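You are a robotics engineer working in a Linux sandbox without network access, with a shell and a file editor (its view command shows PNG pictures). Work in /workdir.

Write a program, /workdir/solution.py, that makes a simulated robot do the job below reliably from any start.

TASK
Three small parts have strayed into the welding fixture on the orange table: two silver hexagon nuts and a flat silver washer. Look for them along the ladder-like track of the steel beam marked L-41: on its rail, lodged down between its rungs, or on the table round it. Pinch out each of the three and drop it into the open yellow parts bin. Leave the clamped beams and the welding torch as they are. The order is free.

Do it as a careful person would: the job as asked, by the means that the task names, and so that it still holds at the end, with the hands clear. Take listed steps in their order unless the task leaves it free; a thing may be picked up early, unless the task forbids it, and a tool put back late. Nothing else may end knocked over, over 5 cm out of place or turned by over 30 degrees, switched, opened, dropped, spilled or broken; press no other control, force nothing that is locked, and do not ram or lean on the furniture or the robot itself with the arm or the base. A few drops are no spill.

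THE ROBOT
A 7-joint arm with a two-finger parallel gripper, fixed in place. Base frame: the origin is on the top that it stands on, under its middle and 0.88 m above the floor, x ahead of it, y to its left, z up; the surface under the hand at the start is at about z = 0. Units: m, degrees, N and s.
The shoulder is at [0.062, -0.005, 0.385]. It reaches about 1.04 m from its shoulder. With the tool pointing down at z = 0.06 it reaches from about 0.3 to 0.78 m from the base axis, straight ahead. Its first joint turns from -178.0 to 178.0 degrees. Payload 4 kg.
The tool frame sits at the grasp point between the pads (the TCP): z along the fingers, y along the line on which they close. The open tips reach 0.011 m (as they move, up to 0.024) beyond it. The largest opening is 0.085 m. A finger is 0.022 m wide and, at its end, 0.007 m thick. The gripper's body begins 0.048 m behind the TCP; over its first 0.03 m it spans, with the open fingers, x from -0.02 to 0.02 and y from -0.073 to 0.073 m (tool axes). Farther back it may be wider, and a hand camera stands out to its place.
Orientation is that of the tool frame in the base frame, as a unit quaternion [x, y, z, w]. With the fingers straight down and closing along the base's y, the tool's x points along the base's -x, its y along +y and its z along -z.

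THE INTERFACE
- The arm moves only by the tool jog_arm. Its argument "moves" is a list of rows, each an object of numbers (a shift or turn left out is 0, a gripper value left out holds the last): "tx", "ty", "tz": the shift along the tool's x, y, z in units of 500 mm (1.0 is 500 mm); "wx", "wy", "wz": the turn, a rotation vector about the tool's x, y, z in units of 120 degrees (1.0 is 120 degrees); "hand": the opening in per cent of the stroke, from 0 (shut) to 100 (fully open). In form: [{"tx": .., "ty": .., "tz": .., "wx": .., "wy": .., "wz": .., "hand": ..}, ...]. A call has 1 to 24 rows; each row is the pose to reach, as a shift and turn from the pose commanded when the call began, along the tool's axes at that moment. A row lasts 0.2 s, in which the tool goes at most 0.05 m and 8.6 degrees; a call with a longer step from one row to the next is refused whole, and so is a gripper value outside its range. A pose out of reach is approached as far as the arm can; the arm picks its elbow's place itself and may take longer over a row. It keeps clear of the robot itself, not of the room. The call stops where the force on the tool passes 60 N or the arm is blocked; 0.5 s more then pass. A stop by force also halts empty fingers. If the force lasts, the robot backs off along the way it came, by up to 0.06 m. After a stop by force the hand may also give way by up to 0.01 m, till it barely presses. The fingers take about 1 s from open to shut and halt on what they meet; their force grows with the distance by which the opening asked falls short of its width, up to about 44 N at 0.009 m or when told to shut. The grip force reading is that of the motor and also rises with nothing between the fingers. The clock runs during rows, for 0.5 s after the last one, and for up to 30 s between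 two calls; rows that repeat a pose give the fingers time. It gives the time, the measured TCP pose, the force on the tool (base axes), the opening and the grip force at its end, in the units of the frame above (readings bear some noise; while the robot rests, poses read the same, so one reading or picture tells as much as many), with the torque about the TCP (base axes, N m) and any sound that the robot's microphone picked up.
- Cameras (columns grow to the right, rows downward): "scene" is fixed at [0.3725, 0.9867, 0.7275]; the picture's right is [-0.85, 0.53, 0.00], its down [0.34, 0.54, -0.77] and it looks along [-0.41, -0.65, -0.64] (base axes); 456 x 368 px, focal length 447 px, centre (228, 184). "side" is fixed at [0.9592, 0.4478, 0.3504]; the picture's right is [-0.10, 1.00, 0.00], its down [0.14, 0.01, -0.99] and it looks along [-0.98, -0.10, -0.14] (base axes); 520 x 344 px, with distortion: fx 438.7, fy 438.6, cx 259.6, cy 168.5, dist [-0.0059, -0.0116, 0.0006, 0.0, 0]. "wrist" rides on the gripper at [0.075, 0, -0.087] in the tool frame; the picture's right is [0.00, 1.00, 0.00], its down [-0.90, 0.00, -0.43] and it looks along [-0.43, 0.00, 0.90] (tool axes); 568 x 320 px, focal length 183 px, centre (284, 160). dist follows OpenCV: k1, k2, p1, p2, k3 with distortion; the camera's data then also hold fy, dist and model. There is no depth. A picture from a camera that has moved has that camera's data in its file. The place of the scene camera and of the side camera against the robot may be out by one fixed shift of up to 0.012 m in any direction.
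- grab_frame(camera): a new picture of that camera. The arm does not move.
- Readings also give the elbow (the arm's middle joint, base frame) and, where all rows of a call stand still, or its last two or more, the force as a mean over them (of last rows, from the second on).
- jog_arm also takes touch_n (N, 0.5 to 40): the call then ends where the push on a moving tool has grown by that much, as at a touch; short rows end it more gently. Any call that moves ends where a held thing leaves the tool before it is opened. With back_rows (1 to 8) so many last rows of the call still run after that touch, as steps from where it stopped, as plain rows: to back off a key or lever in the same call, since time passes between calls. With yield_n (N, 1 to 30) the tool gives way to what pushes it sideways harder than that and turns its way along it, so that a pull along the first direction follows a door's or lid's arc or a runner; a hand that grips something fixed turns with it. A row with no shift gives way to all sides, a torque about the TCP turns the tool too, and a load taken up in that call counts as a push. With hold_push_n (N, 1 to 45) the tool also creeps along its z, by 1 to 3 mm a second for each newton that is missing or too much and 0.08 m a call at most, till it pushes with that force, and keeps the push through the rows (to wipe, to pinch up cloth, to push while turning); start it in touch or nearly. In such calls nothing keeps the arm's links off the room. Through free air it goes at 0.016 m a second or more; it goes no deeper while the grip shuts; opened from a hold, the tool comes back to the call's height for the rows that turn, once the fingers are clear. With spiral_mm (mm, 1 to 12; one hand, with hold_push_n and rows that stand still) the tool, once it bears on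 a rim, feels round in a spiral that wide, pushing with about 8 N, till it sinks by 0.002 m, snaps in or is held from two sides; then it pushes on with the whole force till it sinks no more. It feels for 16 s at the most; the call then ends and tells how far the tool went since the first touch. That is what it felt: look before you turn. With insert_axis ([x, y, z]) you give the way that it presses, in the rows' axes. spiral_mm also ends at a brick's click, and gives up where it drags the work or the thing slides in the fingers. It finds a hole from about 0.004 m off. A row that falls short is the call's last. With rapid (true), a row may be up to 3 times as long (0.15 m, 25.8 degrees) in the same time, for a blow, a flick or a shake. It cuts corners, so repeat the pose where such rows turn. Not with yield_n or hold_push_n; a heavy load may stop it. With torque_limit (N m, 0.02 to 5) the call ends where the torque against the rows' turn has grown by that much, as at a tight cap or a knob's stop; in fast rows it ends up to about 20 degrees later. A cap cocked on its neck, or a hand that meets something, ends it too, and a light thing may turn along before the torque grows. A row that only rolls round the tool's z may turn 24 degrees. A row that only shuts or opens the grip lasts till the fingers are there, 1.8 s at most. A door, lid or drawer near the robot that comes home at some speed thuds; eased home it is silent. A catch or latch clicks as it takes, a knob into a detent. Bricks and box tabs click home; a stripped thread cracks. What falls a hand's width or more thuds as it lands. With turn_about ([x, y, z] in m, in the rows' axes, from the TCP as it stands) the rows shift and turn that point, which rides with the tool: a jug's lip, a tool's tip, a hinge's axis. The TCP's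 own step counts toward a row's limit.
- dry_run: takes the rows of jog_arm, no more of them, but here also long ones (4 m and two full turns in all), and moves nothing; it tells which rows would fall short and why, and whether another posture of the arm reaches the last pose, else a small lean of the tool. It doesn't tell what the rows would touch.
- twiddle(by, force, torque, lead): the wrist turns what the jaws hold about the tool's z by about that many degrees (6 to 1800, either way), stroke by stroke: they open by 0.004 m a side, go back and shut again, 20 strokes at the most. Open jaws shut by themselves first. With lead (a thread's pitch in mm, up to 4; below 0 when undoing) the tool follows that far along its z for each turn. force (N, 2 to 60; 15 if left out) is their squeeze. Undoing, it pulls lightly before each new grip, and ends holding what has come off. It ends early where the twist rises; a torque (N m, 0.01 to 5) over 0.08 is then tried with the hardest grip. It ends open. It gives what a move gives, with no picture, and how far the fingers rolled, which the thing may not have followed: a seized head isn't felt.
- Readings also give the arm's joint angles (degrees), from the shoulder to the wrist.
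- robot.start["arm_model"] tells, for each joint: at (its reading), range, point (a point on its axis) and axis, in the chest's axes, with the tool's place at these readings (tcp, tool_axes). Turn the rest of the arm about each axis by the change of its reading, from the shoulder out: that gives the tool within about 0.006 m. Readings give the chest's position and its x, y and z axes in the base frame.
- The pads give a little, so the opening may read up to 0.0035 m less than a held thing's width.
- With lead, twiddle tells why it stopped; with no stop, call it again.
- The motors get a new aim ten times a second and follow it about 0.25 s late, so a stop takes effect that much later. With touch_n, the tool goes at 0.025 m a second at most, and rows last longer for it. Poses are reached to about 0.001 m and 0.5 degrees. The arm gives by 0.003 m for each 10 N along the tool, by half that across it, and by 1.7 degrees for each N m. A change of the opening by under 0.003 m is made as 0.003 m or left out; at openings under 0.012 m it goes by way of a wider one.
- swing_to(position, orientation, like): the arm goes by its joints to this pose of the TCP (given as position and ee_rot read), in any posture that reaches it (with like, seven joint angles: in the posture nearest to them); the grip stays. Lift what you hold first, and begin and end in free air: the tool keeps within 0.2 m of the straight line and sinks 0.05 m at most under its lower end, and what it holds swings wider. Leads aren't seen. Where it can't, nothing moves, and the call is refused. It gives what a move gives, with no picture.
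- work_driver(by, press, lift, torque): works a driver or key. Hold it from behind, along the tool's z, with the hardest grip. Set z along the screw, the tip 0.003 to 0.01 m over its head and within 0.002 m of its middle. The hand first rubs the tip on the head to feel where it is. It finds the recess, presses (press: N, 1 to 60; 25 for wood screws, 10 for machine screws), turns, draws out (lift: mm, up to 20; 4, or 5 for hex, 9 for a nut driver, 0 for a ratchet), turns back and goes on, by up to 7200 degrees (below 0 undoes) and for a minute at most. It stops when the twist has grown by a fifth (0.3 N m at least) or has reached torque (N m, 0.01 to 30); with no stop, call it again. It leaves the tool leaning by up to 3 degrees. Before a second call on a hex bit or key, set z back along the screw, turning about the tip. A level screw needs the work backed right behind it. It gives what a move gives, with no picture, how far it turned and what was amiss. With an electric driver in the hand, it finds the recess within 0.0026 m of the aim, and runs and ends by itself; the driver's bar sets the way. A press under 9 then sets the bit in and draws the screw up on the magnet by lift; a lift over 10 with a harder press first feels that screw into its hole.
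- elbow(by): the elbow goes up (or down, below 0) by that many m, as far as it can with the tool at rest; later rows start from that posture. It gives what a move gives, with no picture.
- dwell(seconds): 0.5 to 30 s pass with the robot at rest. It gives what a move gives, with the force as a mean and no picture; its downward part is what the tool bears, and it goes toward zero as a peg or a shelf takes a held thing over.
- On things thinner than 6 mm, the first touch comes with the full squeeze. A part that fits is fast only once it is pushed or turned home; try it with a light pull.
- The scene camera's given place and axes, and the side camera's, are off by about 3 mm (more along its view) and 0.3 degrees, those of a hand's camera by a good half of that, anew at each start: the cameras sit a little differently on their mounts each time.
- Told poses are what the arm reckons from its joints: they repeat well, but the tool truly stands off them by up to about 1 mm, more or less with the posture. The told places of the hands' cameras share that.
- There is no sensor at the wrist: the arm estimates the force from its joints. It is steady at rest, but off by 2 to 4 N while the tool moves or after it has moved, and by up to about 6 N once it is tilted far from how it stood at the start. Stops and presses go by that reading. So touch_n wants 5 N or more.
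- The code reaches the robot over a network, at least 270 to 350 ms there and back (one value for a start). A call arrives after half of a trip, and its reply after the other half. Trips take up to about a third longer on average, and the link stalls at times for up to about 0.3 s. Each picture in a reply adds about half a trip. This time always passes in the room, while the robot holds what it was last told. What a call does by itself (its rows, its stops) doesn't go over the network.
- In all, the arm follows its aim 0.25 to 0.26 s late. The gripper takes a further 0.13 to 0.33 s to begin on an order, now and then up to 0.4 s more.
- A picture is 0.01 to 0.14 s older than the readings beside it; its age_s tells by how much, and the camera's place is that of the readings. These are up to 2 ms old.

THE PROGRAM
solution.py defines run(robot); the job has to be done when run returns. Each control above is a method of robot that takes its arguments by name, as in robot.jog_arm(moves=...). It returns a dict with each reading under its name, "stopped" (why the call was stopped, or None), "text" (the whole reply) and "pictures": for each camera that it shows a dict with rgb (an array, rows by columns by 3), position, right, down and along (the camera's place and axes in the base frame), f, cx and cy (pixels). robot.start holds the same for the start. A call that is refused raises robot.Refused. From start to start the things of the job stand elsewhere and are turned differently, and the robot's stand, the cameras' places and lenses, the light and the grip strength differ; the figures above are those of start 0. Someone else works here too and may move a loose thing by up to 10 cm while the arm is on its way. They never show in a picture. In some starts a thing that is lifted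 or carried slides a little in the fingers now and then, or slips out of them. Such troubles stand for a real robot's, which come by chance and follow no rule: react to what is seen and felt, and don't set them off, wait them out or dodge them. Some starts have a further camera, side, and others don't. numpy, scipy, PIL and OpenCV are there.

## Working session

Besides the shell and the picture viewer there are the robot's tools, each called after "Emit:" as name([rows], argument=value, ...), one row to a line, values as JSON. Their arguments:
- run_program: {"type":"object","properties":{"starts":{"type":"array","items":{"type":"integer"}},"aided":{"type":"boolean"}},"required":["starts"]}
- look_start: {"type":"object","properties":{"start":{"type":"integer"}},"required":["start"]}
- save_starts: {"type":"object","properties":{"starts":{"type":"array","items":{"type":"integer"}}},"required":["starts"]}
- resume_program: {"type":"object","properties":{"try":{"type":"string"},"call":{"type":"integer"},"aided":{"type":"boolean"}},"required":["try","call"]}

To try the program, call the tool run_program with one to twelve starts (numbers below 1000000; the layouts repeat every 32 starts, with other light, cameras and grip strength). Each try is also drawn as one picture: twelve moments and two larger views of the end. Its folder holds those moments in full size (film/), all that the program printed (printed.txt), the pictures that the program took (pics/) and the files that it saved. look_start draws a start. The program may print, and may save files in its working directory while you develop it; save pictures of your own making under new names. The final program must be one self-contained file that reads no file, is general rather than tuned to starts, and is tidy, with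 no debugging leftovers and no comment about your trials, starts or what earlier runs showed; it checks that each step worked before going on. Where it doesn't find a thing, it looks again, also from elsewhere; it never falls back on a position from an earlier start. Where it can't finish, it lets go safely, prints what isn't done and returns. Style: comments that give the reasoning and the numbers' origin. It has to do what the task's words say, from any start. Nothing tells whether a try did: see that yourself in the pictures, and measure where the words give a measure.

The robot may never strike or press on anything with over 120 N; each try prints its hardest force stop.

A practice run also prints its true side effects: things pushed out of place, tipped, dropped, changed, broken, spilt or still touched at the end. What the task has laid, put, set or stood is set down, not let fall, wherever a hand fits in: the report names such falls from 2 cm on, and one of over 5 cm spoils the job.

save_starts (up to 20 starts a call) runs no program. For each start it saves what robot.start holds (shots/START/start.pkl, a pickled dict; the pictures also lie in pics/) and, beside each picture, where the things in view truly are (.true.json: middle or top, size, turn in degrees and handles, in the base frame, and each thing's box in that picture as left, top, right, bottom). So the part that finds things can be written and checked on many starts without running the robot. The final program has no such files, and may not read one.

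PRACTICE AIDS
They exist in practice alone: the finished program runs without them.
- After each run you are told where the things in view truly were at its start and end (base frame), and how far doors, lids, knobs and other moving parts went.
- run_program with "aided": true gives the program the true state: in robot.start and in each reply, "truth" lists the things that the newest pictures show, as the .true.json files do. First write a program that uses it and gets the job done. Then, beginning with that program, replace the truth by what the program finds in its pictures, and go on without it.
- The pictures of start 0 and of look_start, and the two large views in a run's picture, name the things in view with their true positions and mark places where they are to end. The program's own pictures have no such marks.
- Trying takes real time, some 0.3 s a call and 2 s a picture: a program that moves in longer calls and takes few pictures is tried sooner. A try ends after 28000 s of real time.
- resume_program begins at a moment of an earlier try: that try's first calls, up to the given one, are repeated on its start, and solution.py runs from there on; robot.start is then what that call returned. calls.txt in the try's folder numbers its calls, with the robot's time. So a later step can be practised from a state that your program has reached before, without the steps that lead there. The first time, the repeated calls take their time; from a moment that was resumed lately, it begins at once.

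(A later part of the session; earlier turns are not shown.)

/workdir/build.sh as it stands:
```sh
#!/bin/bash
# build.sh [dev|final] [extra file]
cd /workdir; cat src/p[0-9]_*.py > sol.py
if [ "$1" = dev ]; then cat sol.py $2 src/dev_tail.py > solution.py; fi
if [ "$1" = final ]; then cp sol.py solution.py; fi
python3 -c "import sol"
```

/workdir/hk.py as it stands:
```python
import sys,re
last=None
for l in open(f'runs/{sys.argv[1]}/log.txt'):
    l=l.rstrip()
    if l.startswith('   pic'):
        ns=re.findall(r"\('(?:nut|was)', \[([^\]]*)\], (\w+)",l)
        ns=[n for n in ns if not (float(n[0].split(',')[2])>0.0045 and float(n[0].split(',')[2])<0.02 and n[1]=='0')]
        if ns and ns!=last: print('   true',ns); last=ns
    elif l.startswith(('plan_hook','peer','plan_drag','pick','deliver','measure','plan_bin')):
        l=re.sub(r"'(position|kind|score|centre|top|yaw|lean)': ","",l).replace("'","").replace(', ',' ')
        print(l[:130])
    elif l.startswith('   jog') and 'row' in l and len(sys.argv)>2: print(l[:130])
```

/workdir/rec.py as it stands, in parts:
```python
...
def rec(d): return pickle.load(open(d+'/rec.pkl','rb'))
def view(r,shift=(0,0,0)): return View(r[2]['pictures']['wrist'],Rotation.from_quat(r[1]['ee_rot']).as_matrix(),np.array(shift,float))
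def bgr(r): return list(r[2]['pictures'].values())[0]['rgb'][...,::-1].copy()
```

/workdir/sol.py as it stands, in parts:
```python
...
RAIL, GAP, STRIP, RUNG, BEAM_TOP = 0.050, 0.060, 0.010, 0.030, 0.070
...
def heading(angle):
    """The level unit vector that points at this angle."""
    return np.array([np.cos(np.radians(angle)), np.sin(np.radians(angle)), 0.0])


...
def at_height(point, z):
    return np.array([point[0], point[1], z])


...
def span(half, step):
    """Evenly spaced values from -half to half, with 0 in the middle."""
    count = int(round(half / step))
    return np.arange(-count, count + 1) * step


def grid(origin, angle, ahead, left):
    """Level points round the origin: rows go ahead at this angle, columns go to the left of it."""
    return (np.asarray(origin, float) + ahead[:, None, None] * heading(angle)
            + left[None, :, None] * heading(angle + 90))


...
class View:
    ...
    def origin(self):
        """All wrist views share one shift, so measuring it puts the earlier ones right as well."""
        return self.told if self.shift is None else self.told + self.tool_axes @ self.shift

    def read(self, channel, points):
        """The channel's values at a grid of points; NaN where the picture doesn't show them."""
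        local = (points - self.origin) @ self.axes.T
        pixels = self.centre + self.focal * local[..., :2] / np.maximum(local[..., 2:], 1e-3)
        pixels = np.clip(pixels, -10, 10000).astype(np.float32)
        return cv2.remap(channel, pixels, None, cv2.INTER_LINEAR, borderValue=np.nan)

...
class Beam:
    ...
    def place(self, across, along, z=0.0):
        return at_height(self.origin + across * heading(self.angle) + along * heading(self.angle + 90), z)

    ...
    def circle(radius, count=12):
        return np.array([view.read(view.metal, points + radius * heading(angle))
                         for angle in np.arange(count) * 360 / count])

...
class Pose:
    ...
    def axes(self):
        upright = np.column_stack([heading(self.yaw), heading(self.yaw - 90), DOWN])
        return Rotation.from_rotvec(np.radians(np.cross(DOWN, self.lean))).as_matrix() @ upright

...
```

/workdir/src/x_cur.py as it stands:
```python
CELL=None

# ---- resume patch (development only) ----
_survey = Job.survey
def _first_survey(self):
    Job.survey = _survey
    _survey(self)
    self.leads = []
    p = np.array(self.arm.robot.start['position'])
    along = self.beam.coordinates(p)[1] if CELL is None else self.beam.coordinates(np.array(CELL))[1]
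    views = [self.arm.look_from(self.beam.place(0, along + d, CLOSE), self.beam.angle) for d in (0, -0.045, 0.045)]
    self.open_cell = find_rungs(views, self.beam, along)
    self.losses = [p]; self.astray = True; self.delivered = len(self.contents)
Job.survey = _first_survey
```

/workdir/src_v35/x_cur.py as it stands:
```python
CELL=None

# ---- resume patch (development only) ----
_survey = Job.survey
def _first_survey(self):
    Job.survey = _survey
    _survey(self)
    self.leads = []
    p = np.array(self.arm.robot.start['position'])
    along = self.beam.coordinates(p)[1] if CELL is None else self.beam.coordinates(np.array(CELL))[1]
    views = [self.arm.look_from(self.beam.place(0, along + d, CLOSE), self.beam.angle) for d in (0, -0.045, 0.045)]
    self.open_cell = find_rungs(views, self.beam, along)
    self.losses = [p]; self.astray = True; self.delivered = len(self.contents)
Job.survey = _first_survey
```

```bash
cd /workdir && ls runs/035_start79 runs/035_start79/pics | head -40; for s in 79 83; do echo == $s; awk '{printf "%s:%s:%s ", $1,$2,substr($4,1,1)}' runs/035_start$s/calls.txt | cut -c1-1500; echo; done
```

```text
runs/035_start79:
calls.txt
film
film.png
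pics
printed.txt
solution.py

runs/035_start79/pics:
000_scene.json
000_scene.png
000_side.json
000_side.png
000_wrist.json
000_wrist.png
004_wrist.json
004_wrist.png
006_wrist.json
006_wrist.png
011_wrist.json
011_wrist.png
015_wrist.json
015_wrist.png
017_wrist.json
017_wrist.png
020_wrist.json
020_wrist.png
022_wrist.json
022_wrist.png
025_wrist.json
025_wrist.png
027_wrist.json
027_wrist.png
029_wrist.json
029_wrist.png
032_wrist.json
032_wrist.png
037_wrist.json
037_wrist.png
048_wrist.json
== 79
1:4.9:j 2:6.3:j 3:6.7:g 4:11.2:j 5:11.6:g 6:17.0:j 7:19.0:j 8:19.3:g 9:25.4:j 10:26.6:j 11:26.9:g 12:28.7:j 13:29.1:g 14:31.4:j 15:31.7:g 16:33.4:j 17:33.8:g 18:38.1:j 19:38.5:g 20:40.6:j 21:41.0:g 22:42.7:j 23:43.1:g 24:48.1:j 25:48.4:g 26:51.0:j 27:55.9:j 28:57.2:j 29:57.5:g 30:60.9:j 31:63.8:j 32:65.2:j 33:66.5:d 34:67.8:d 35:71.7:j 36:72.7:j 37:73.0:g 38:75.8:j 39:76.1:g 40:80.0:j 41:81.3:j 42:82.7:j 43:87.5:j 44:89.1:j 45:89.5:g 46:94.7:j 47:96.1:j 48:96.4:g 49:98.0:j 50:98.4:g 51:99.9:j 52:100.3:g 53:101.9:j 54:103.6:j 55:104.7:j 56:105.0:g 57:108.7:j 58:111.8:j 59:113.2:j 60:115.8:j 61:116.8:j 62:117.2:g 63:119.8:j 64:120.1:g 65:124.1:j 66:125.3:j 67:127.4:j 68:132.2:j 69:133.7:j 70:133.9:g 71:139.9:j 72:141.2:j 73:141.5:g 74:143.2:j 75:143.5:g 76:145.1:j 77:145.4:g 78:146.8:j 79:148.3:j 80:151.1:j 81:151.4:g 82:156.1:j 83:159.0:j 84:160.4:j 85:162.5:j 86:167.6:j 87:168.8:j 88:169.1:g 89:174.3:j 90:175.5:j 91:175.8:g 92:178.4:j 93:178.7:g 94:180.9:j 95:181.2:g 96:184.6:j 97:184.9:g 98:186.5:j 99:186.8:g 100:190.2:j 101:190.5:g 102:191.9:j 103:192.2:g 104:195.6:j 105:196.0:g 106:198.2:j 107:198.5:g 108:201.9:j 109:202.2:g 110:208.3:j 111:209.5:j 112:209.8:g 113:212.3:j 114:212.7:g 115:214.4:j 116:214.7:g 117:216.5:j 118:216.8:g 119:223.9:j 120:224.2:g 121:226.8:j 122:227.1:g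 123:229.3:j 124:229.6:g 125:234.5:j 126:235.9:j 127:236.2:g 128:244.5:j 129:245.9:j 130:246.2:g 131:248.8:j 132:249.1:g 133:254.1:j 134:256.2:j 135:256.6:g 136:263.5:j 137:265.1:j 138:265.5:g 139:26

== 83
1:4.7:j 2:6.3:j 3:6.7:g 4:11.1:j 5:11.4:g 6:16.7:j 7:17.0:g 8:22.4:j 9:22.7:g 10:24.7:j 11:25.0:g 12:27.6:j 13:27.9:g 14:29.7:j 15:30.0:g 16:33.9:j 17:34.2:g 18:37.0:j 19:37.4:g 20:39.1:j 21:39.4:g 22:44.6:j 23:45.6:j 24:45.9:g 25:48.3:j 26:53.2:j 27:54.5:j 28:54.8:g 29:58.3:j 30:60.9:j 31:62.5:j 32:63.8:d 33:65.2:d 34:66.6:j 35:67.8:j 36:69.1:d 37:70.4:d 38:71.8:j 39:73.8:j 40:75.1:d 41:76.4:d 42:77.8:j 43:79.8:j 44:81.2:d 45:82.5:d 46:86.1:j 47:89.9:j 48:90.2:g 49:93.0:j 50:93.3:g 51:97.2:j 52:98.7:j 53:100.2:j 54:102.0:j 55:102.3:g 56:106.6:j 57:106.9:g 58:108.5:j 59:108.9:g 60:110.4:j 61:110.8:g 62:112.4:j 63:113.8:j 64:115.0:j 65:115.3:g 66:118.9:j 67:122.1:j 68:123.5:j 69:126.3:j 70:130.2:j 71:130.5:g 72:133.2:j 73:133.5:g 74:137.6:j 75:139.0:j 76:140.4:j 77:142.0:j 78:142.3:g 79:146.6:j 80:146.9:g 81:148.6:j 82:148.9:g 83:150.5:j 84:150.8:g 85:152.3:j 86:153.7:j 87:156.6:j 88:156.9:g 89:161.6:j 90:164.5:j 91:166.1:j 92:167.9:j 93:171.8:j 94:172.1:g 95:176.3:j 96:176.7:g 97:178.5:j 98:178.8:g 99:180.8:j 100:181.1:g 101:182.7:j 102:183.0:g 103:185.5:j 104:187.6:j 105:191.6:j 106:194.3:j 107:196.1:j 108:198.5:j 109:200.5:j 110:202.0:j 111:204.0:j 112:204.3:g 113:206.9:j 114:207.2:g 115:208.6:j 116:209.0:g 117:212.4:j 118:212.7:g 119:214.4:j 120:214.8:g 121:218.4:j 122:218.7:g 123:220.1:j 124:220.4:g 125:224.0:j 126:224.3:g 127:225.7:j 128:226.0:g 129:248.0:j 130:248.3:g 131:252.5:j 132:252.8:g 133:254.8:j 134:255.2:g 135:257.1:j 136:257.4:g 137:259.4:j 138:259.7:g 139:265
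```

View /workdir/runs/035_start79/film.png

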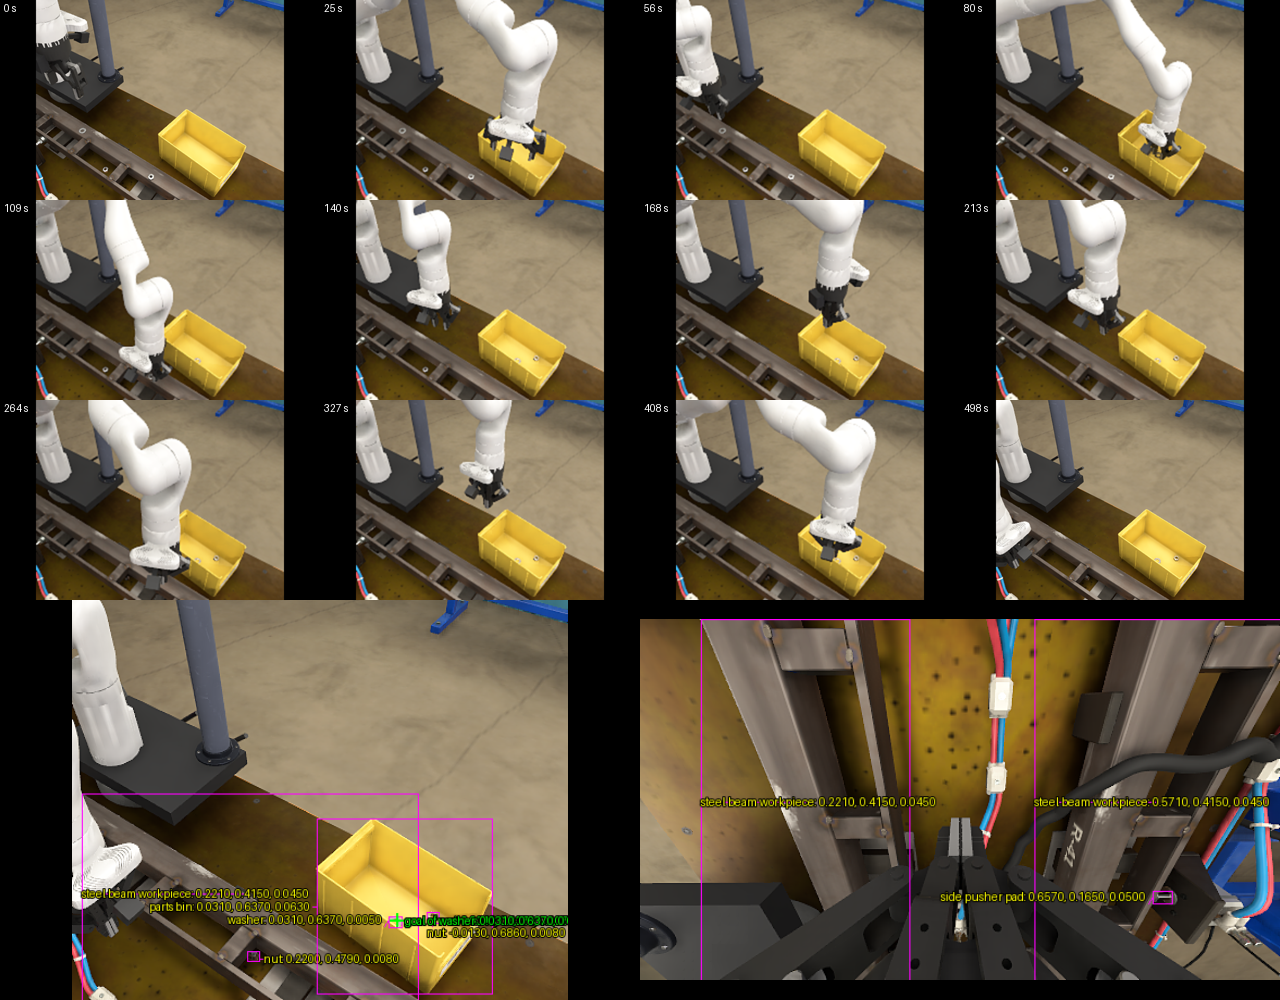

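```bash
cd /workdir && ./build.sh dev src/x_cur.py; cat rec.py
```

```text
import pickle, glob, numpy as np
from sol import *
def rec(d): return pickle.load(open(d+'/rec.pkl','rb'))
def view(r,shift=(0,0,0)): return View(r[2]['pictures']['wrist'],Rotation.from_quat(r[1]['ee_rot']).as_matrix(),np.array(shift,float))
def bgr(r): return list(r[2]['pictures'].values())[0]['rgb'][...,::-1].copy()
```

Emit:
resume_program(try="035_start79", call=85, aided=true)

```text
start 79: the program ran to its end; ended at 617 s after 253 calls; force stops 0; side effects: none; picture: runs/036_start79/film.png
truly, at the start (base frame, m): nut middle [0.235, 0.4, 0.004], turned -90.0 degrees; parts bin middle [0.031, 0.637, 0.063], turned 173.0 degrees; nut middle [0.202, 0.565, 0.074], turned -90.0 degrees; washer middle [0.192, 0.265, 0.071], turned -90.0 degrees; steel beam workpiece middle [0.221, 0.415, 0.045], turned -90.0 degrees; side pusher pad middle [0.307, 0.165, 0.05], slid to 0.001 (shut -0.022, open 0.003); side pusher pad middle [0.307, 0.625, 0.05], slid to 0.001 (shut -0.022, open 0.003); steel beam workpiece middle [0.571, 0.415, 0.045], turned -90.0 degrees
truly, at the end (base frame, m): nut middle [0.22, 0.479, 0.008], turned -68.0 degrees; parts bin middle [0.031, 0.637, 0.063], turned 173.0 degrees; nut middle [-0.013, 0.686, 0.008], turned -115.0 degrees; washer middle [0.031, 0.637, 0.005], turned -97.0 degrees; steel beam workpiece middle [0.221, 0.415, 0.045], turned -90.0 degrees; steel beam workpiece middle [0.571, 0.415, 0.045], turned -90.0 degrees; side pusher pad middle [0.307, 0.625, 0.05], slid to 0.001 (shut -0.022, open 0.003); side pusher pad middle [0.657, 0.165, 0.05], slid to 0.001 (shut -0.022, open 0.003); welding torch middle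 [0.369, -0.013, 0.016], turned -50.0 degrees
truly, parts that move: side pusher pad slides from -22 (shut) to 3 (open) mm: 1 at the start, 1 to 1 on the way, 1 at the end; toggle clamp arm turns from -3 (shut) to 78 (open) degrees: -0.1 at the start, -0.1 to -0.1 on the way, -0.1 at the end; clamp piston rod slides from -4 (shut) to 50 (open) mm: -0.1 at the start, -0.1 to -0.1 on the way, -0.1 at the end; welding torch trigger slides from 0 (shut) to 4 (open) mm: -0 at the start, -0 to -0 on the way, -0 at the end; side pusher valve lever turns from -50 (shut) to 50 (open) degrees: 50 at the start, 50 to 50 on the way, 50 at the end; toggle clamp arm turns from -3 (shut) to 78 (open) degrees: -0.1 at the start, -0.1 to -0.1 on the way, -0.1 at the end; toggle clamp arm turns from -3 (shut) to 78 (open) degrees: -0.1 at the start, -0.1 to -0.1 on the way, -0.1 at the end
The nut no longer shows where it was.
Not done: only 2 of the three parts are known to be in the bin.
```

Emit:
resume_program(try="035_start83", call=92, aided=true)

```text
start 83: the program ran to its end; ended at 854 s after 315 calls; force stops 0; side effects: none; picture: runs/037_start83/film.png
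truly, at the start (base frame, m): nut middle [0.235, 0.4, 0.004], turned -90.0 degrees; parts bin middle [0.004, 0.55, 0.063], turned -66.0 degrees; nut middle [0.202, 0.565, 0.074], turned -90.0 degrees; washer middle [0.192, 0.265, 0.071], turned -90.0 degrees; steel beam workpiece middle [0.222, 0.415, 0.045], turned -90.0 degrees
truly, at the end (base frame, m): nut middle [0.216, 0.462, 0.004], turned 173.0 degrees; parts bin middle [0.004, 0.55, 0.063], turned -66.0 degrees; nut middle [-0.035, 0.533, 0.008], turned 24.0 degrees; washer middle [0.005, 0.549, 0.005], turned 24.0 degrees; steel beam workpiece middle [0.222, 0.415, 0.045], turned -90.0 degrees; side pusher pad middle [0.307, 0.165, 0.05], slid to 0.001 (shut -0.022, open 0.003); steel beam workpiece middle [0.572, 0.415, 0.045], turned -90.0 degrees; side pusher pad middle [0.657, 0.165, 0.05], slid to 0.001 (shut -0.022, open 0.003); welding torch middle [0.369, -0.013, 0.016], turned -50.0 degrees
truly, parts that move: side pusher pad slides from -22 (shut) to 3 (open) mm: 1 at the start, 1 to 1 on the way, 1 at the end; toggle clamp arm turns from -3 (shut) to 78 (open) degrees: -0.1 at the start, -0.1 to -0.1 on the way, -0.1 at the end; clamp piston rod slides from -4 (shut) to 50 (open) mm: -0.1 at the start, -0.1 to -0.1 on the way, -0.1 at the end; welding torch trigger slides from 0 (shut) to 4 (open) mm: -0 at the start, -0 to -0 on the way, -0 at the end; side pusher valve lever turns from -50 (shut) to 50 (open) degrees: 50 at the start, 50 to 50 on the way, 50 at the end
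Drawing the nut into the open.
The hand has no room at the nut.
The nut no longer shows where it was.
The hand has no room at the nut.
Reaching under a rung for the nut.
The hand has no room at the nut.
Drawing the nut into the open.
The hand has no room at the nut.
The hand has no room at the nut.
Reaching under a rung for the nut.
The hand has no room at the nut.
The hand met something on its way down to the nut.
The hand has no room at the nut.
The hand has no room at the nut.
Not done: only 2 of the three parts are known to be in the bin.
```

```bash
cd /workdir && python3 hk.py 036_start79; grep spot_aslant runs/036_start79/log.txt | head -16 | cut -c1-150; echo; python3 hk.py 037_start83; python3 - <<'EOF'
from rec import *
import cv2
for run in ('036_start79','037_start83'):
    R=rec('runs/'+run)
    idx=[i for i,r in enumerate(R) if 'peer' in r[0]][:8]
    tiles=[]
    for i in idx:
        v=view(R[i]); t=np.array([0.22,0.479,0.008]) if '79' in run else np.array([0.216,0.462,0.004])
        l=(t-v.origin)@v.axes.T; p=(v.centre+v.focal*l[:2]/l[2]).astype(int)
        im=cv2.copyMakeBorder(bgr(R[i]),60,60,60,60,cv2.BORDER_CONSTANT)
        c=im[p[1]+60-30:p[1]+60+30,p[0]+60-40:p[0]+60+40]
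        c=cv2.resize(c,None,fx=4,fy=4,interpolation=cv2.INTER_CUBIC); cv2.circle(c,(160,120),40,(0,255,0),1); tiles.append(c)
    cv2.imwrite(f'my/peer_{run}.png',np.vstack([np.hstack(tiles[:4]),np.hstack(tiles[4:8])]))
EOF
```

```text
   true [('0.22, 0.479, 0.008', '90'), ('-0.013, 0.686, 0.008', '180')]
peer [{nut [0.2172 0.4693 0.008] 0.0} [[0.2406 0.3021 0.0] [0.2406 0.6701 0.0]]] 22.1s
plan_hook None 0.0s
pick False 10.6s
peer None 18.1s
peer None 23.5s
peer None 19.4s
peer None 28.8s
spot_aslant [] 0.0s
spot_aslant [[0.2278, 0.5884, 0.008], [0.229, 0.5763, 0.008], [0.2456, 0.5874, 0.008]] 0.0s
spot_aslant [] 0.0s
spot_aslant [[0.1618, 0.5227, 0.008], [0.162, 0.5436, 0.008], [0.2719, 0.4785, 0.008], [0.3528, 0.4584, 0.008]] 0.0s
spot_aslant [[0.1459, 0.3808, 0.008], [0.1993, 0.4356, 0.008], [0.2172, 0.4693, 0.008], [0.2814, 0.414, 0.008]] 0.0s
spot_aslant [[0.1522, 0.4644, 0.008], [0.1585, 0.4753, 0.008], [0.2195, 0.3962, 0.008], [0.2202, 0.4712, 0.008], [0.2822, 0.3919, 0.008]] 0.0s
spot_aslant [] 0.0s
spot_aslant [] 0.0s
spot_aslant [] 0.0s
spot_aslant [] 0.0s
spot_aslant [[0.2524, 0.4962, 0.008], [0.3323, 0.4765, 0.008]] 0.0s
spot_aslant [[0.2727, 0.477, 0.008], [0.352, 0.4557, 0.008]] 0.0s
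spot_aslant [[0.1476, 0.38, 0.008], [0.1999, 0.4335, 0.008], [0.282, 0.412, 0.008]] 0.0s
spot_aslant [[0.2, 0.4102, 0.008], [0.2177, 0.3905, 0.008], [0.2816, 0.389, 0.008]] 0.0s
spot_aslant [] 0.0s
spot_aslant [] 0.0s

   true [('0.216, 0.462, 0.004', '180')]
measure [{nut [0.2181 0.4513 0.0418] 123.1023} [-0.0001 0.0] [. .]] 0.1s
plan_bin_slide None 0.0s
plan_drag [{[0.2288 0.4366 0.0675] -5.0 [-11.8925 36.1742 -0.0]} [0.0129 -0.0483 0.0]] 10.5s
peer [{nut [0.2151 0.4662 0.008] 0.0} [[0.2389 0.3018 0.0] [0.2389 0.4728 0.0]]] 16.2s
plan_hook None 0.4s
plan_bin_slide None 0.0s
plan_drag None 12.4s
measure [{nut [0.2178 0.4467 0.0774] 70.834} [-0.0 -0.0] [. .]] 0.1s
pick False 6.0s
peer [{nut [0.2149 0.4665 0.008] 0.0} [[0.2389 0.3018 0.0] [0.2389 0.4728 0.0]]] 15.3s
plan_hook None 0.4s
plan_bin_slide None 0.0s
plan_drag None 13.3s
measure [{nut [0.2167 0.4594 0.0062] 120.7983} [0.0 0.0] [. .]] 0.1s
plan_hook [{[0.2289 0.4949 0.0472] -0.25 [0.144 32.9997 -0.0]} [-0.0001 -0.03 0.0]] 0.0s
peer [{nut [0.2157 0.4663 0.008] 0.0} [[0.2389 0.3018 0.0] [0.2389 0.4728 0.0]]] 15.3s
plan_hook None 0.4s
plan_bin_slide None 0.0s
plan_drag None 12.9s
measure [{nut [0.2172 0.4515 0.0495] 131.9931} [0.0 0.0] [. .]] 0.1s
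plan_bin_slide None 0.0s
plan_drag [{[0.2324 0.4367 0.0753] 315.5 [-7.1325 7.0091 0.0]} [0.0178 -0.0302 0.0]] 11.7s
peer [{nut [0.2127 0.4583 0.008] 0.0} [[0.2389 0.3018 0.0] [0.2389 0.4728 0.0]]] 16.7s
plan_hook None 0.4s
plan_bin_slide None 0.0s
plan_drag None 12.8s
peer [{nut [0.2148 0.466 0.008] 0.0} [[0.2389 0.3018 0.0] [0.2389 0.4728 0.0]]] 19.2s
plan_hook None 0.4s
plan_bin_slide None 0.0s
plan_drag None 13.7s
measure [{nut [0.2166 0.459 0.0075] 98.9651} [0.0002 -0.0] [. .]] 0.1s
plan_hook [{[0.2286 0.4915 0.0472] 0.0 [-0.0 33.0 -0.0]} [0.0 -0.03 0.0]] 0.0s
peer [{nut [0.2152 0.4659 0.008] 0.0} [[0.2389 0.3018 0.0] [0.2389 0.4728 0.0]]] 18.1s
plan_hook None 0.4s
plan_bin_slide None 0.0s
plan_drag None 13.7s
measure [{nut [0.2169 0.4556 0.0242] 132.9941} [0.0 0.0] [. .]] 0.1s
plan_hook None 0.4s
pick False 10.5s
measure None 0.1s
peer [{nut [0.2139 0.4625 0.008] 0.0} [[0.2389 0.3018 0.0] [0.2389 0.4728 0.0]]] 19.5s
plan_hook None 0.4s
plan_bin_slide None 0.0s
plan_drag None 13.3s
peer [{nut [0.2151 0.4658 0.008] 0.0} [[0.2389 0.3018 0.0] [0.2389 0.4728 0.0]]] 14.9s
plan_hook None 0.4s
plan_bin_slide None 0.0s
plan_drag None 12.9s
```

View /workdir/my/peer_036_start79.png

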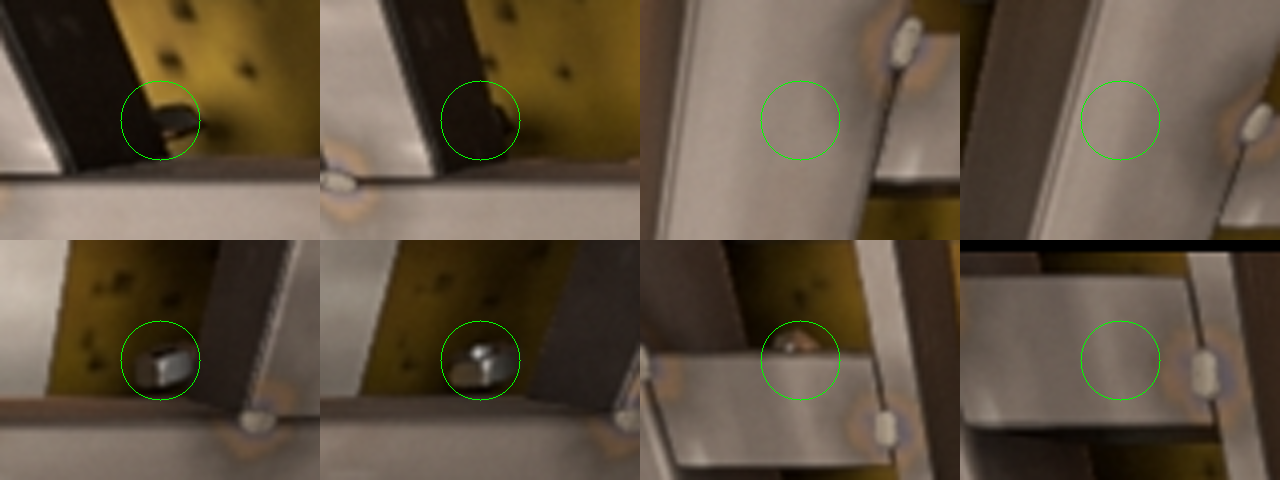

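View /workdir/my/peer_037_start83.png

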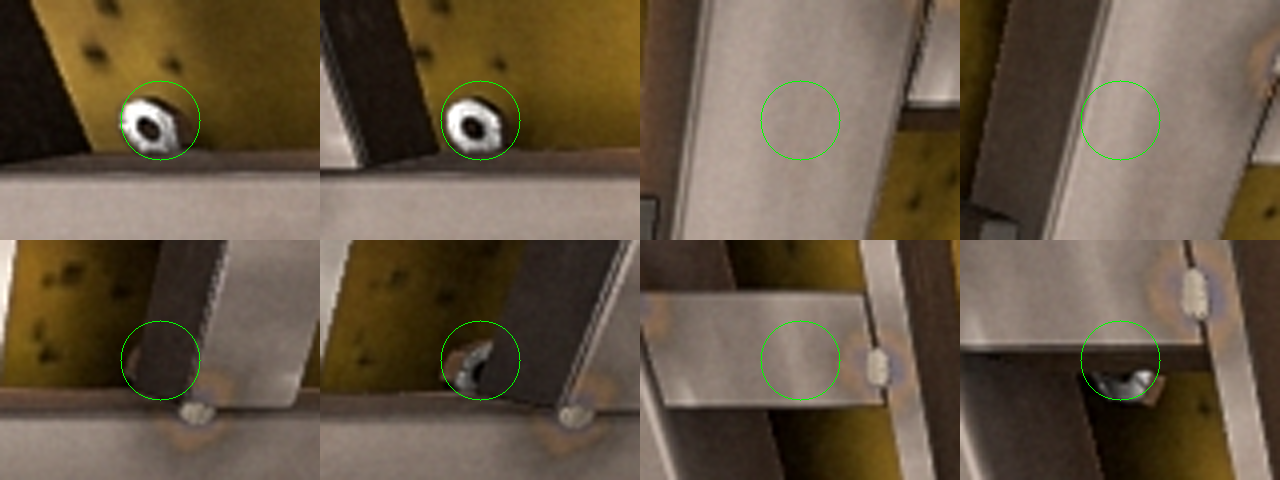

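```bash
cd /workdir && python3 - <<'EOF'
import glob,re,ast
n=0
for d in sorted(glob.glob('runs/0*')):
    try: L=open(d+'/log.txt').read().split('\n')
    except: continue
    for i,l in enumerate(L):
        if l.startswith('   jog') and 'left the tool' in l and 'FORCED' not in l:
            pos=re.search(r't [\d.]+ (\[[^\]]*\])',l)[1]
            g=[x for x in L[:i] if x.startswith('plan_grasp')]
            if not g: continue
            g=re.sub(r"'(position|yaw|lean)': ","",g[-1])[11:].rsplit(' ',1)[0]
            p=ast.literal_eval(pos)
            nxt=[x for x in L[i:] if x.startswith(('measure [','peer ['))][:1]
            tr=[x for x in L[i:] if x.startswith('   pic')][:1]
            t=re.findall(r"\('nut', \[([^\]]*)\], (\w+)",tr[0]) if tr else ''
            gp=ast.literal_eval(re.search(r'\[[^\]]*\]',g)[0])
            if abs(gp[2])<0.05 and ((p[0]-gp[0])**2+(p[1]-gp[1])**2)**.5<0.03:
                print(d[5:],g.replace(', ',' '),'->',round(p[2],3),'|',t or (re.search(r"'top': (\[[^\]]*\])",nxt[0])[1] if nxt else None))
EOF
for r in 018 019 026 035; do echo $r $(cat runs/${r}_*/printed.txt | grep -c slipped); done
```

```text
012_start9 {[0.2346 0.3973 0.0256] 0.0 [-0.0 5.0 0.0]} -> 0.142 | [('0.229, 0.389, 0.008', '90'), ('0.043, 0.529, 0.008', '0')]
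019_start54 {[0.2349 0.4487 0.0256] 0.0 [-0.0 5.0 0.0]} -> 0.164 | [0.2011, 0.616, 0.0776]
025_start10 {[0.3469 -0.2352 0.0256] 269.75 [5.0 -0.0218 0.0]} -> 0.175 | [('0.291, -0.245, 0.004', '0'), ('0.552, 0.007, 0.008', '0')]
025_start10 {[0.3215 -0.2455 0.0256] 269.75 [-5.0 0.0218 0.0]} -> 0.174 | [('0.364, -0.273, 0.004', '0'), ('0.552, 0.007, 0.008', '0')]
025_start2 {[-0.041 0.6645 0.0263] 0.25 [19.9998 0.0873 0.0]} -> 0.174 | [('-0.038, 0.72, 0.004', '180'), ('0.202, 0.615, 0.074', '0')]
026_start75 {[0.2347 0.3975 0.0256] 0.0 [-0.0 5.0 0.0]} -> 0.175 | None
018 1
019 3
026 3
035 6
```

```bash
cd /workdir && grep -A8 "^plan_hook \[" runs/037_start83/log.txt | cut -c1-190; grep "fit_beam\|find_rungs" runs/037_start83/log.txt | cut -c1-120 | head -12;  grep "find_rungs" runs/036_start79/log.txt | cut -c1-120
```

```text
plan_hook [{'position': [0.2289, 0.4949, 0.0472], 'yaw': -0.25, 'lean': [0.144, 32.9997, -0.0]}, [-0.0001, -0.03, 0.0]] 0.0s
   jog 112 1 {} 85.0 t 399.8 [0.2897, 0.4384, 0.1829] F [-0.3, 2.1, 2.0] 0.0853 0.1 [50, 42, -20, 94, 18, 48, 88]  
   jog 113 24 {}  t 405.4 [0.2317, 0.469, 0.1764] F [0.5, 1.4, 1.4] 0.0853 0.0 [36, 40, -36, 124, -46, -9, -5]  
   jog 114 2 {}  t 406.6 [0.2283, 0.4709, 0.1739] F [-0.3, 0.7, 3.7] 0.0853 0.0 [31, 44, -43, 124, -48, -15, -7]  
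   jog 115 2 {'touch_n': 8}  t 410.6 [0.2279, 0.4703, 0.0941] F [-1.0, 0.7, 1.9] 0.0853 0.1 [29, 61, -46, 125, -35, -29, -10]  
   jog 116 2 {'touch_n': 8}  t 413.3 [0.2288, 0.4944, 0.0554] F [0.2, -0.3, 3.0] 0.0853 0.1 [32, 67, -44, 120, -34, -31, -10]  
   jog 117 5 {'touch_n': 20}  t 415.1 [0.2292, 0.4946, 0.0477] F [0.7, 2.6, 2.0] 0.0853 0.1 [32, 69, -44, 120, -33, -32, -10]  
   jog 118 8 {'touch_n': 20}  t 417.5 [0.229, 0.4655, 0.0474] F [2.3, 3.1, 1.8] 0.0853 0.0 [28, 69, -45, 124, -29, -35, -11]  
   jog 119 6 {}  t 419.5 [0.228, 0.4405, 0.094] F [-0.3, 1.3, 0.0] 0.0853 0.1 [25, 62, -48, 130, -33, -33, -10]  
--
plan_hook [{'position': [0.2286, 0.4915, 0.0472], 'yaw': 0.0, 'lean': [-0.0, 33.0, -0.0]}, [0.0, -0.03, 0.0]] 0.0s
   jog 214 1 {} 85.0 t 647.0 [0.2959, 0.4228, 0.1828] F [-0.2, 3.1, 0.8] 0.0853 0.0 [50, 40, -17, 96, 16, 46, 90]  
   jog 215 24 {}  t 652.6 [0.2321, 0.4649, 0.1759] F [0.2, 1.7, 0.9] 0.0853 0.0 [32, 42, -40, 124, -51, -11, 2]  
   jog 216 1 {}  t 653.8 [0.2281, 0.4665, 0.1744] F [0.3, 1.2, 1.7] 0.0853 0.1 [29, 45, -45, 125, -51, -16, -3]  
   jog 217 3 {'touch_n': 8}  t 657.8 [0.2289, 0.4675, 0.0949] F [-0.6, 2.5, 1.9] 0.0853 0.0 [27, 62, -48, 125, -38, -30, -6]  
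   jog 218 2 {'touch_n': 8}  t 660.6 [0.2281, 0.4918, 0.0549] F [0.5, 0.6, 2.0] 0.0853 0.0 [31, 68, -46, 120, -36, -32, -6]  
   jog 219 4 {'touch_n': 20}  t 662.2 [0.2292, 0.4916, 0.0482] F [-0.8, 0.4, 1.4] 0.0853 0.4 [30, 70, -46, 120, -35, -33, -6]  
   jog 220 8 {'touch_n': 20}  t 664.6 [0.2289, 0.4612, 0.047] F [2.7, 5.1, 2.5] 0.0847 0.0 [26, 71, -48, 125, -32, -37, -6]  
   jog 221 6 {}  t 666.7 [0.2283, 0.4361, 0.0938] F [-0.1, 1.7, 1.4] 0.0853 0.1 [23, 64, -50, 131, -34, -35, -7]  
fit_beam {'origin': [0.2399, 0.553, 0.0], 'angle': 0.0, 'score': 0.6427} 0.5s
fit_beam {'origin': [0.2389, 0.4462, 0.0], 'angle': 0.0, 'score': 0.6947} 0.1s
find_rungs [[0.2389, 0.3018, 0.0], [0.2389, 0.4728, 0.0]] 0.0s
fit_beam {'origin': [0.2404, 0.4314, 0.0], 'angle': 0.0, 'score': 0.5586} 0.0s
find_rungs [[0.2404, 0.3043, 0.0], [0.2404, 0.4733, 0.0]] 0.0s
fit_beam {'origin': [0.2404, 0.4426, 0.0], 'angle': -0.25, 'score': 0.5265} 0.1s
find_rungs [] 0.0s
fit_beam {'origin': [0.2414, 0.4455, 0.0], 'angle': 0.5, 'score': 0.3551} 0.0s
find_rungs [[0.2412, 0.4738, 0.0]] 0.0s
fit_beam {'origin': [0.2406, 0.4322, 0.0], 'angle': 0.0, 'score': 0.5589} 0.1s
find_rungs [] 0.0s
fit_beam {'origin': [0.2406, 0.4454, 0.0], 'angle': 0.25, 'score': 0.361} 0.1s
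find_rungs [[0.2406, 0.3021, 0.0], [0.2406, 0.6701, 0.0]] 0.0s
```

```bash
cd /workdir && cat > tc.py <<'EOF'
from rec import *
import cv2,re,ast
def sets(run):
    R=rec('runs/'+run); out=[]; cur=[]
    for r in R:
        if 'peer' in r[0]: cur.append(r)
        elif cur: out.append(cur); cur=[]
        if len(cur)==8: out.append(cur); cur=[]
    return out
def truth(S):
    T=[t for r in S for t in r[2].get('truth',[]) if t['name']=='nut' and t['centre'][2]<0.0085]
    T=[t for t in T if (0.15<t['centre'][0]<0.3 and t['centre'][1]>0.2) or -0.3<t['centre'][1]<-0.15]
    return (np.array(T[0]['centre']),T[0].get('tilt')) if T else (None,None)
CASES=[('030_start75',0),('030_start75',1),('032_start54',0),('032_start54',1),('033_start10',0),('034_start28',0),('036_start79',0),('036_start79',1),('037_start83',0)]
if __name__=='__main__':
  rows=[]
  for run,k in CASES:
    S=sets(run)[k]; t,tilt=truth(S); print(run,k,len(S),t,tilt)
    ang=270 if '10' in run else 0
    c=np.array([t[0],-0.242,0]) if '10' in run else np.array([0.242,t[1],0])
    tiles=[]
    for z in (0.004,0.012):
        P=grid(at_height(c,z),ang,span(0.05,0.001),span(0.08,0.001))
        rs=[]
        for r in S:
            v=view(r); b=v.read(v.metal,P); g=v.read(v.yellow,P)+0.5*b
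            rs.append((b+3)/(g+3))
        m=np.nan_to_num(np.fmin.reduce(rs),nan=1.2)
        im=cv2.cvtColor(np.clip(m*200,0,255).astype(np.uint8),cv2.COLOR_GRAY2BGR)
        im=cv2.resize(im,None,fx=2,fy=2,interpolation=cv2.INTER_NEAREST)
        o=t-c; cv2.circle(im,(int(2*(80+1000*o@heading(ang+90))),int(2*(50+1000*o@heading(ang)))),24,(0,255,0),1)
        tiles.append(im)
    rows.append(np.hstack(tiles))
  rows.append(rows[0]*0)
  cv2.imwrite('my/carve.png',np.hstack([np.vstack(rows[:5]),np.vstack(rows[5:])]))
EOF
python3 tc.py
```

```text
030_start75 0 8 [0.249 0.467 0.004] 0
030_start75 1 8 [0.249 0.463 0.004] 0
032_start54 0 8 [0.248 0.54  0.004] 180
032_start54 1 8 [0.249 0.521 0.004] 180
033_start10 0 8 [ 0.364 -0.273  0.004] 0
034_start28 0 7 [0.235 0.4   0.004] 0
036_start79 0 8 [0.22  0.479 0.008] 90
036_start79 1 8 [0.22  0.479 0.008] 90
037_start83 0 8 [0.216 0.462 0.004] 180
```

View /workdir/my/carve.png

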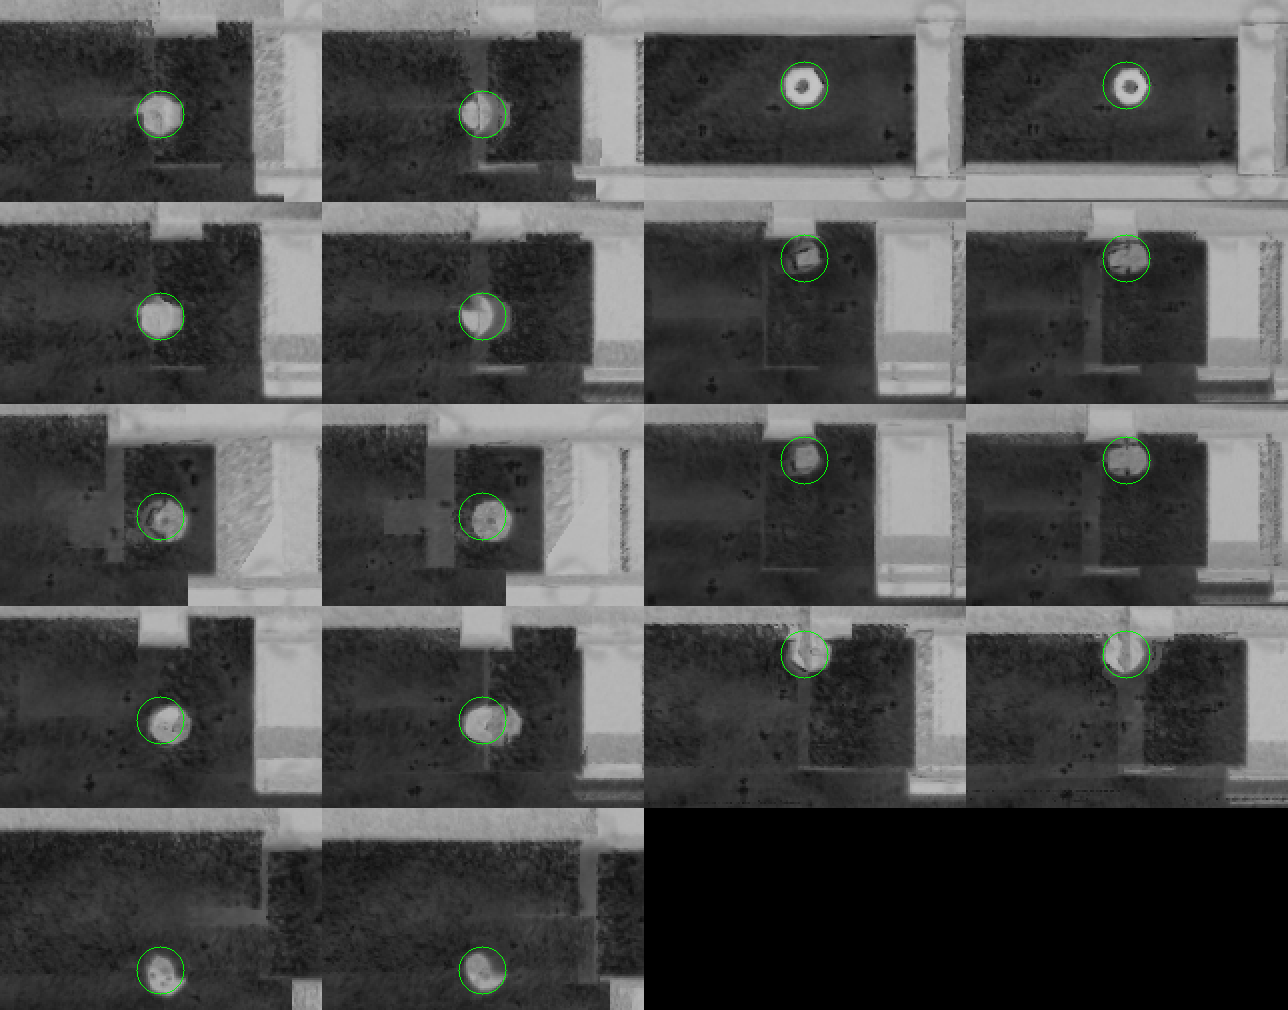

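```bash
cd /workdir && cat > /tmp/t.py <<'EOF'
import sys; sys.path.insert(0,'/workdir')
from rec import *
np.set_printoptions(linewidth=220,suppress=True)
R=rec('runs/036_start79')
print([ (i,r[0]) for i,r in enumerate(R)][:16])
idx=[i for i,r in enumerate(R) if 'first_survey' in r[0]][:3]
beam=Beam(np.array([0.2406,0.4,0]),0.0,1)
for way in (-1,1):
  d=np.arange(0,0.2,0.001)
  P=grid(beam.place(0,-0.002,BEAM_TOP),way*90,d,span(0.02,0.004))
  for i in idx:
    v=view(R[i]); p=np.median(v.read(v.metal,P),axis=1)
    a=44 if way>0 else 70
    print(way,np.round(v.origin[1],3),np.nan_to_num(p[a:a+48]).astype(int))
EOF
python3 /tmp/t.py; cat > /tmp/t2.py <<'EOF'
import glob,re,collections
c=collections.Counter()
for d in sorted(glob.glob('runs/0[12]*')):
    try: L=[l for l in open(d+'/log.txt') if l.startswith('find_rungs')]
    except: continue
    if L and '[[' not in L[0]:
        v=[float(x) for x in re.findall(r'-?\d\.\d+',L[0].rsplit(' ',1)[0])]
        c[tuple(round(x*500)*2 for x in v)]+=1
print(sorted(c.items()))
EOF
python3 /tmp/t2.py
```

```text
[(0, 'look_from/overviews'), (1, 'look_from/overviews'), (2, 'look_from/look_into_bin'), (3, 'look_from/<genexpr>'), (4, 'look_from/<genexpr>'), (5, 'look_from/<genexpr>'), (6, 'look_from/<genexpr>'), (7, 'look_from/<genexpr>'), (8, 'look_from/<genexpr>'), (9, 'look_from/<genexpr>'), (10, 'look_from/<genexpr>'), (11, 'look_from/<genexpr>'), (12, 'look_from/<genexpr>'), (13, 'look_from/<genexpr>'), (14, 'look_from/<genexpr>'), (15, 'look_from/<genexpr>')]
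-1 0.463 [ 26  27  27  27  28  29  29  29  28  30  49  73  91 123 107  86  84  86  84  83  82  82  82  83  84  83  80  79  79  79  79  81  82  82  81  79  76  76  76  76  74  66  63  63  63  62  61  62]
-1 0.417 [ 24  24  25  25  26  26  27  27  28  28  28  33  57  89 102  94  90  89  90  89  88  87  87  88  89  89  87  84  83  84  85  85  85  86  85  84  81  79  78  77  76  77  81  82  81  80  80  79]
-1 0.506 [ 27  28  28  28  28  28  28  27  27  38  65  73  88 121 106  80  75  77  76  75  74  74  75  75  76  77  75  72  72  72  73  73  74  73  74  73  70  69  70  70  62  26   3   4   6   6   7   7]
1 0.463 [ 24  25  25  23  19  18  17  16  16  16  17  14  16  19  30  64 113 121 119 118 118 118 117 118 118 118 117 115 115 114 114 115 115 116 116 116 118 117 116 117 118 102  63  41  25  20  19  22]
1 0.417 [  8   7   7   6   6   6   5   7  11  18  21  22  22  25  53 101 121 121 120 119 120 119 116 115 115 115 115 114 114 113 112 112 112 112 111 111 110 111 110 110 107  85  53  30  21  21  23  26]
1 0.506 [ 19  19  18  19  19  20  20  20  20  21  22  23  24  30  41  68 103 110 108 108 109 108 107 107 107 107 106 106 106 104 103 105 106 107 107 107 108 108 109 110 111  99  85  61  52  41  22  15]
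[((), 1), ((-116, 54), 1), ((-104, 74), 1), ((-102, 68), 1), ((-102, 70), 1), ((-102, 72), 1), ((-102, 74), 1), ((-100, 70), 27), ((-100, 72), 26), ((-98, 72), 16), ((-96, 74), 2), ((-82, 88), 2), ((-80, 88), 1), ((-80, 90), 1), ((104,), 1)]
```

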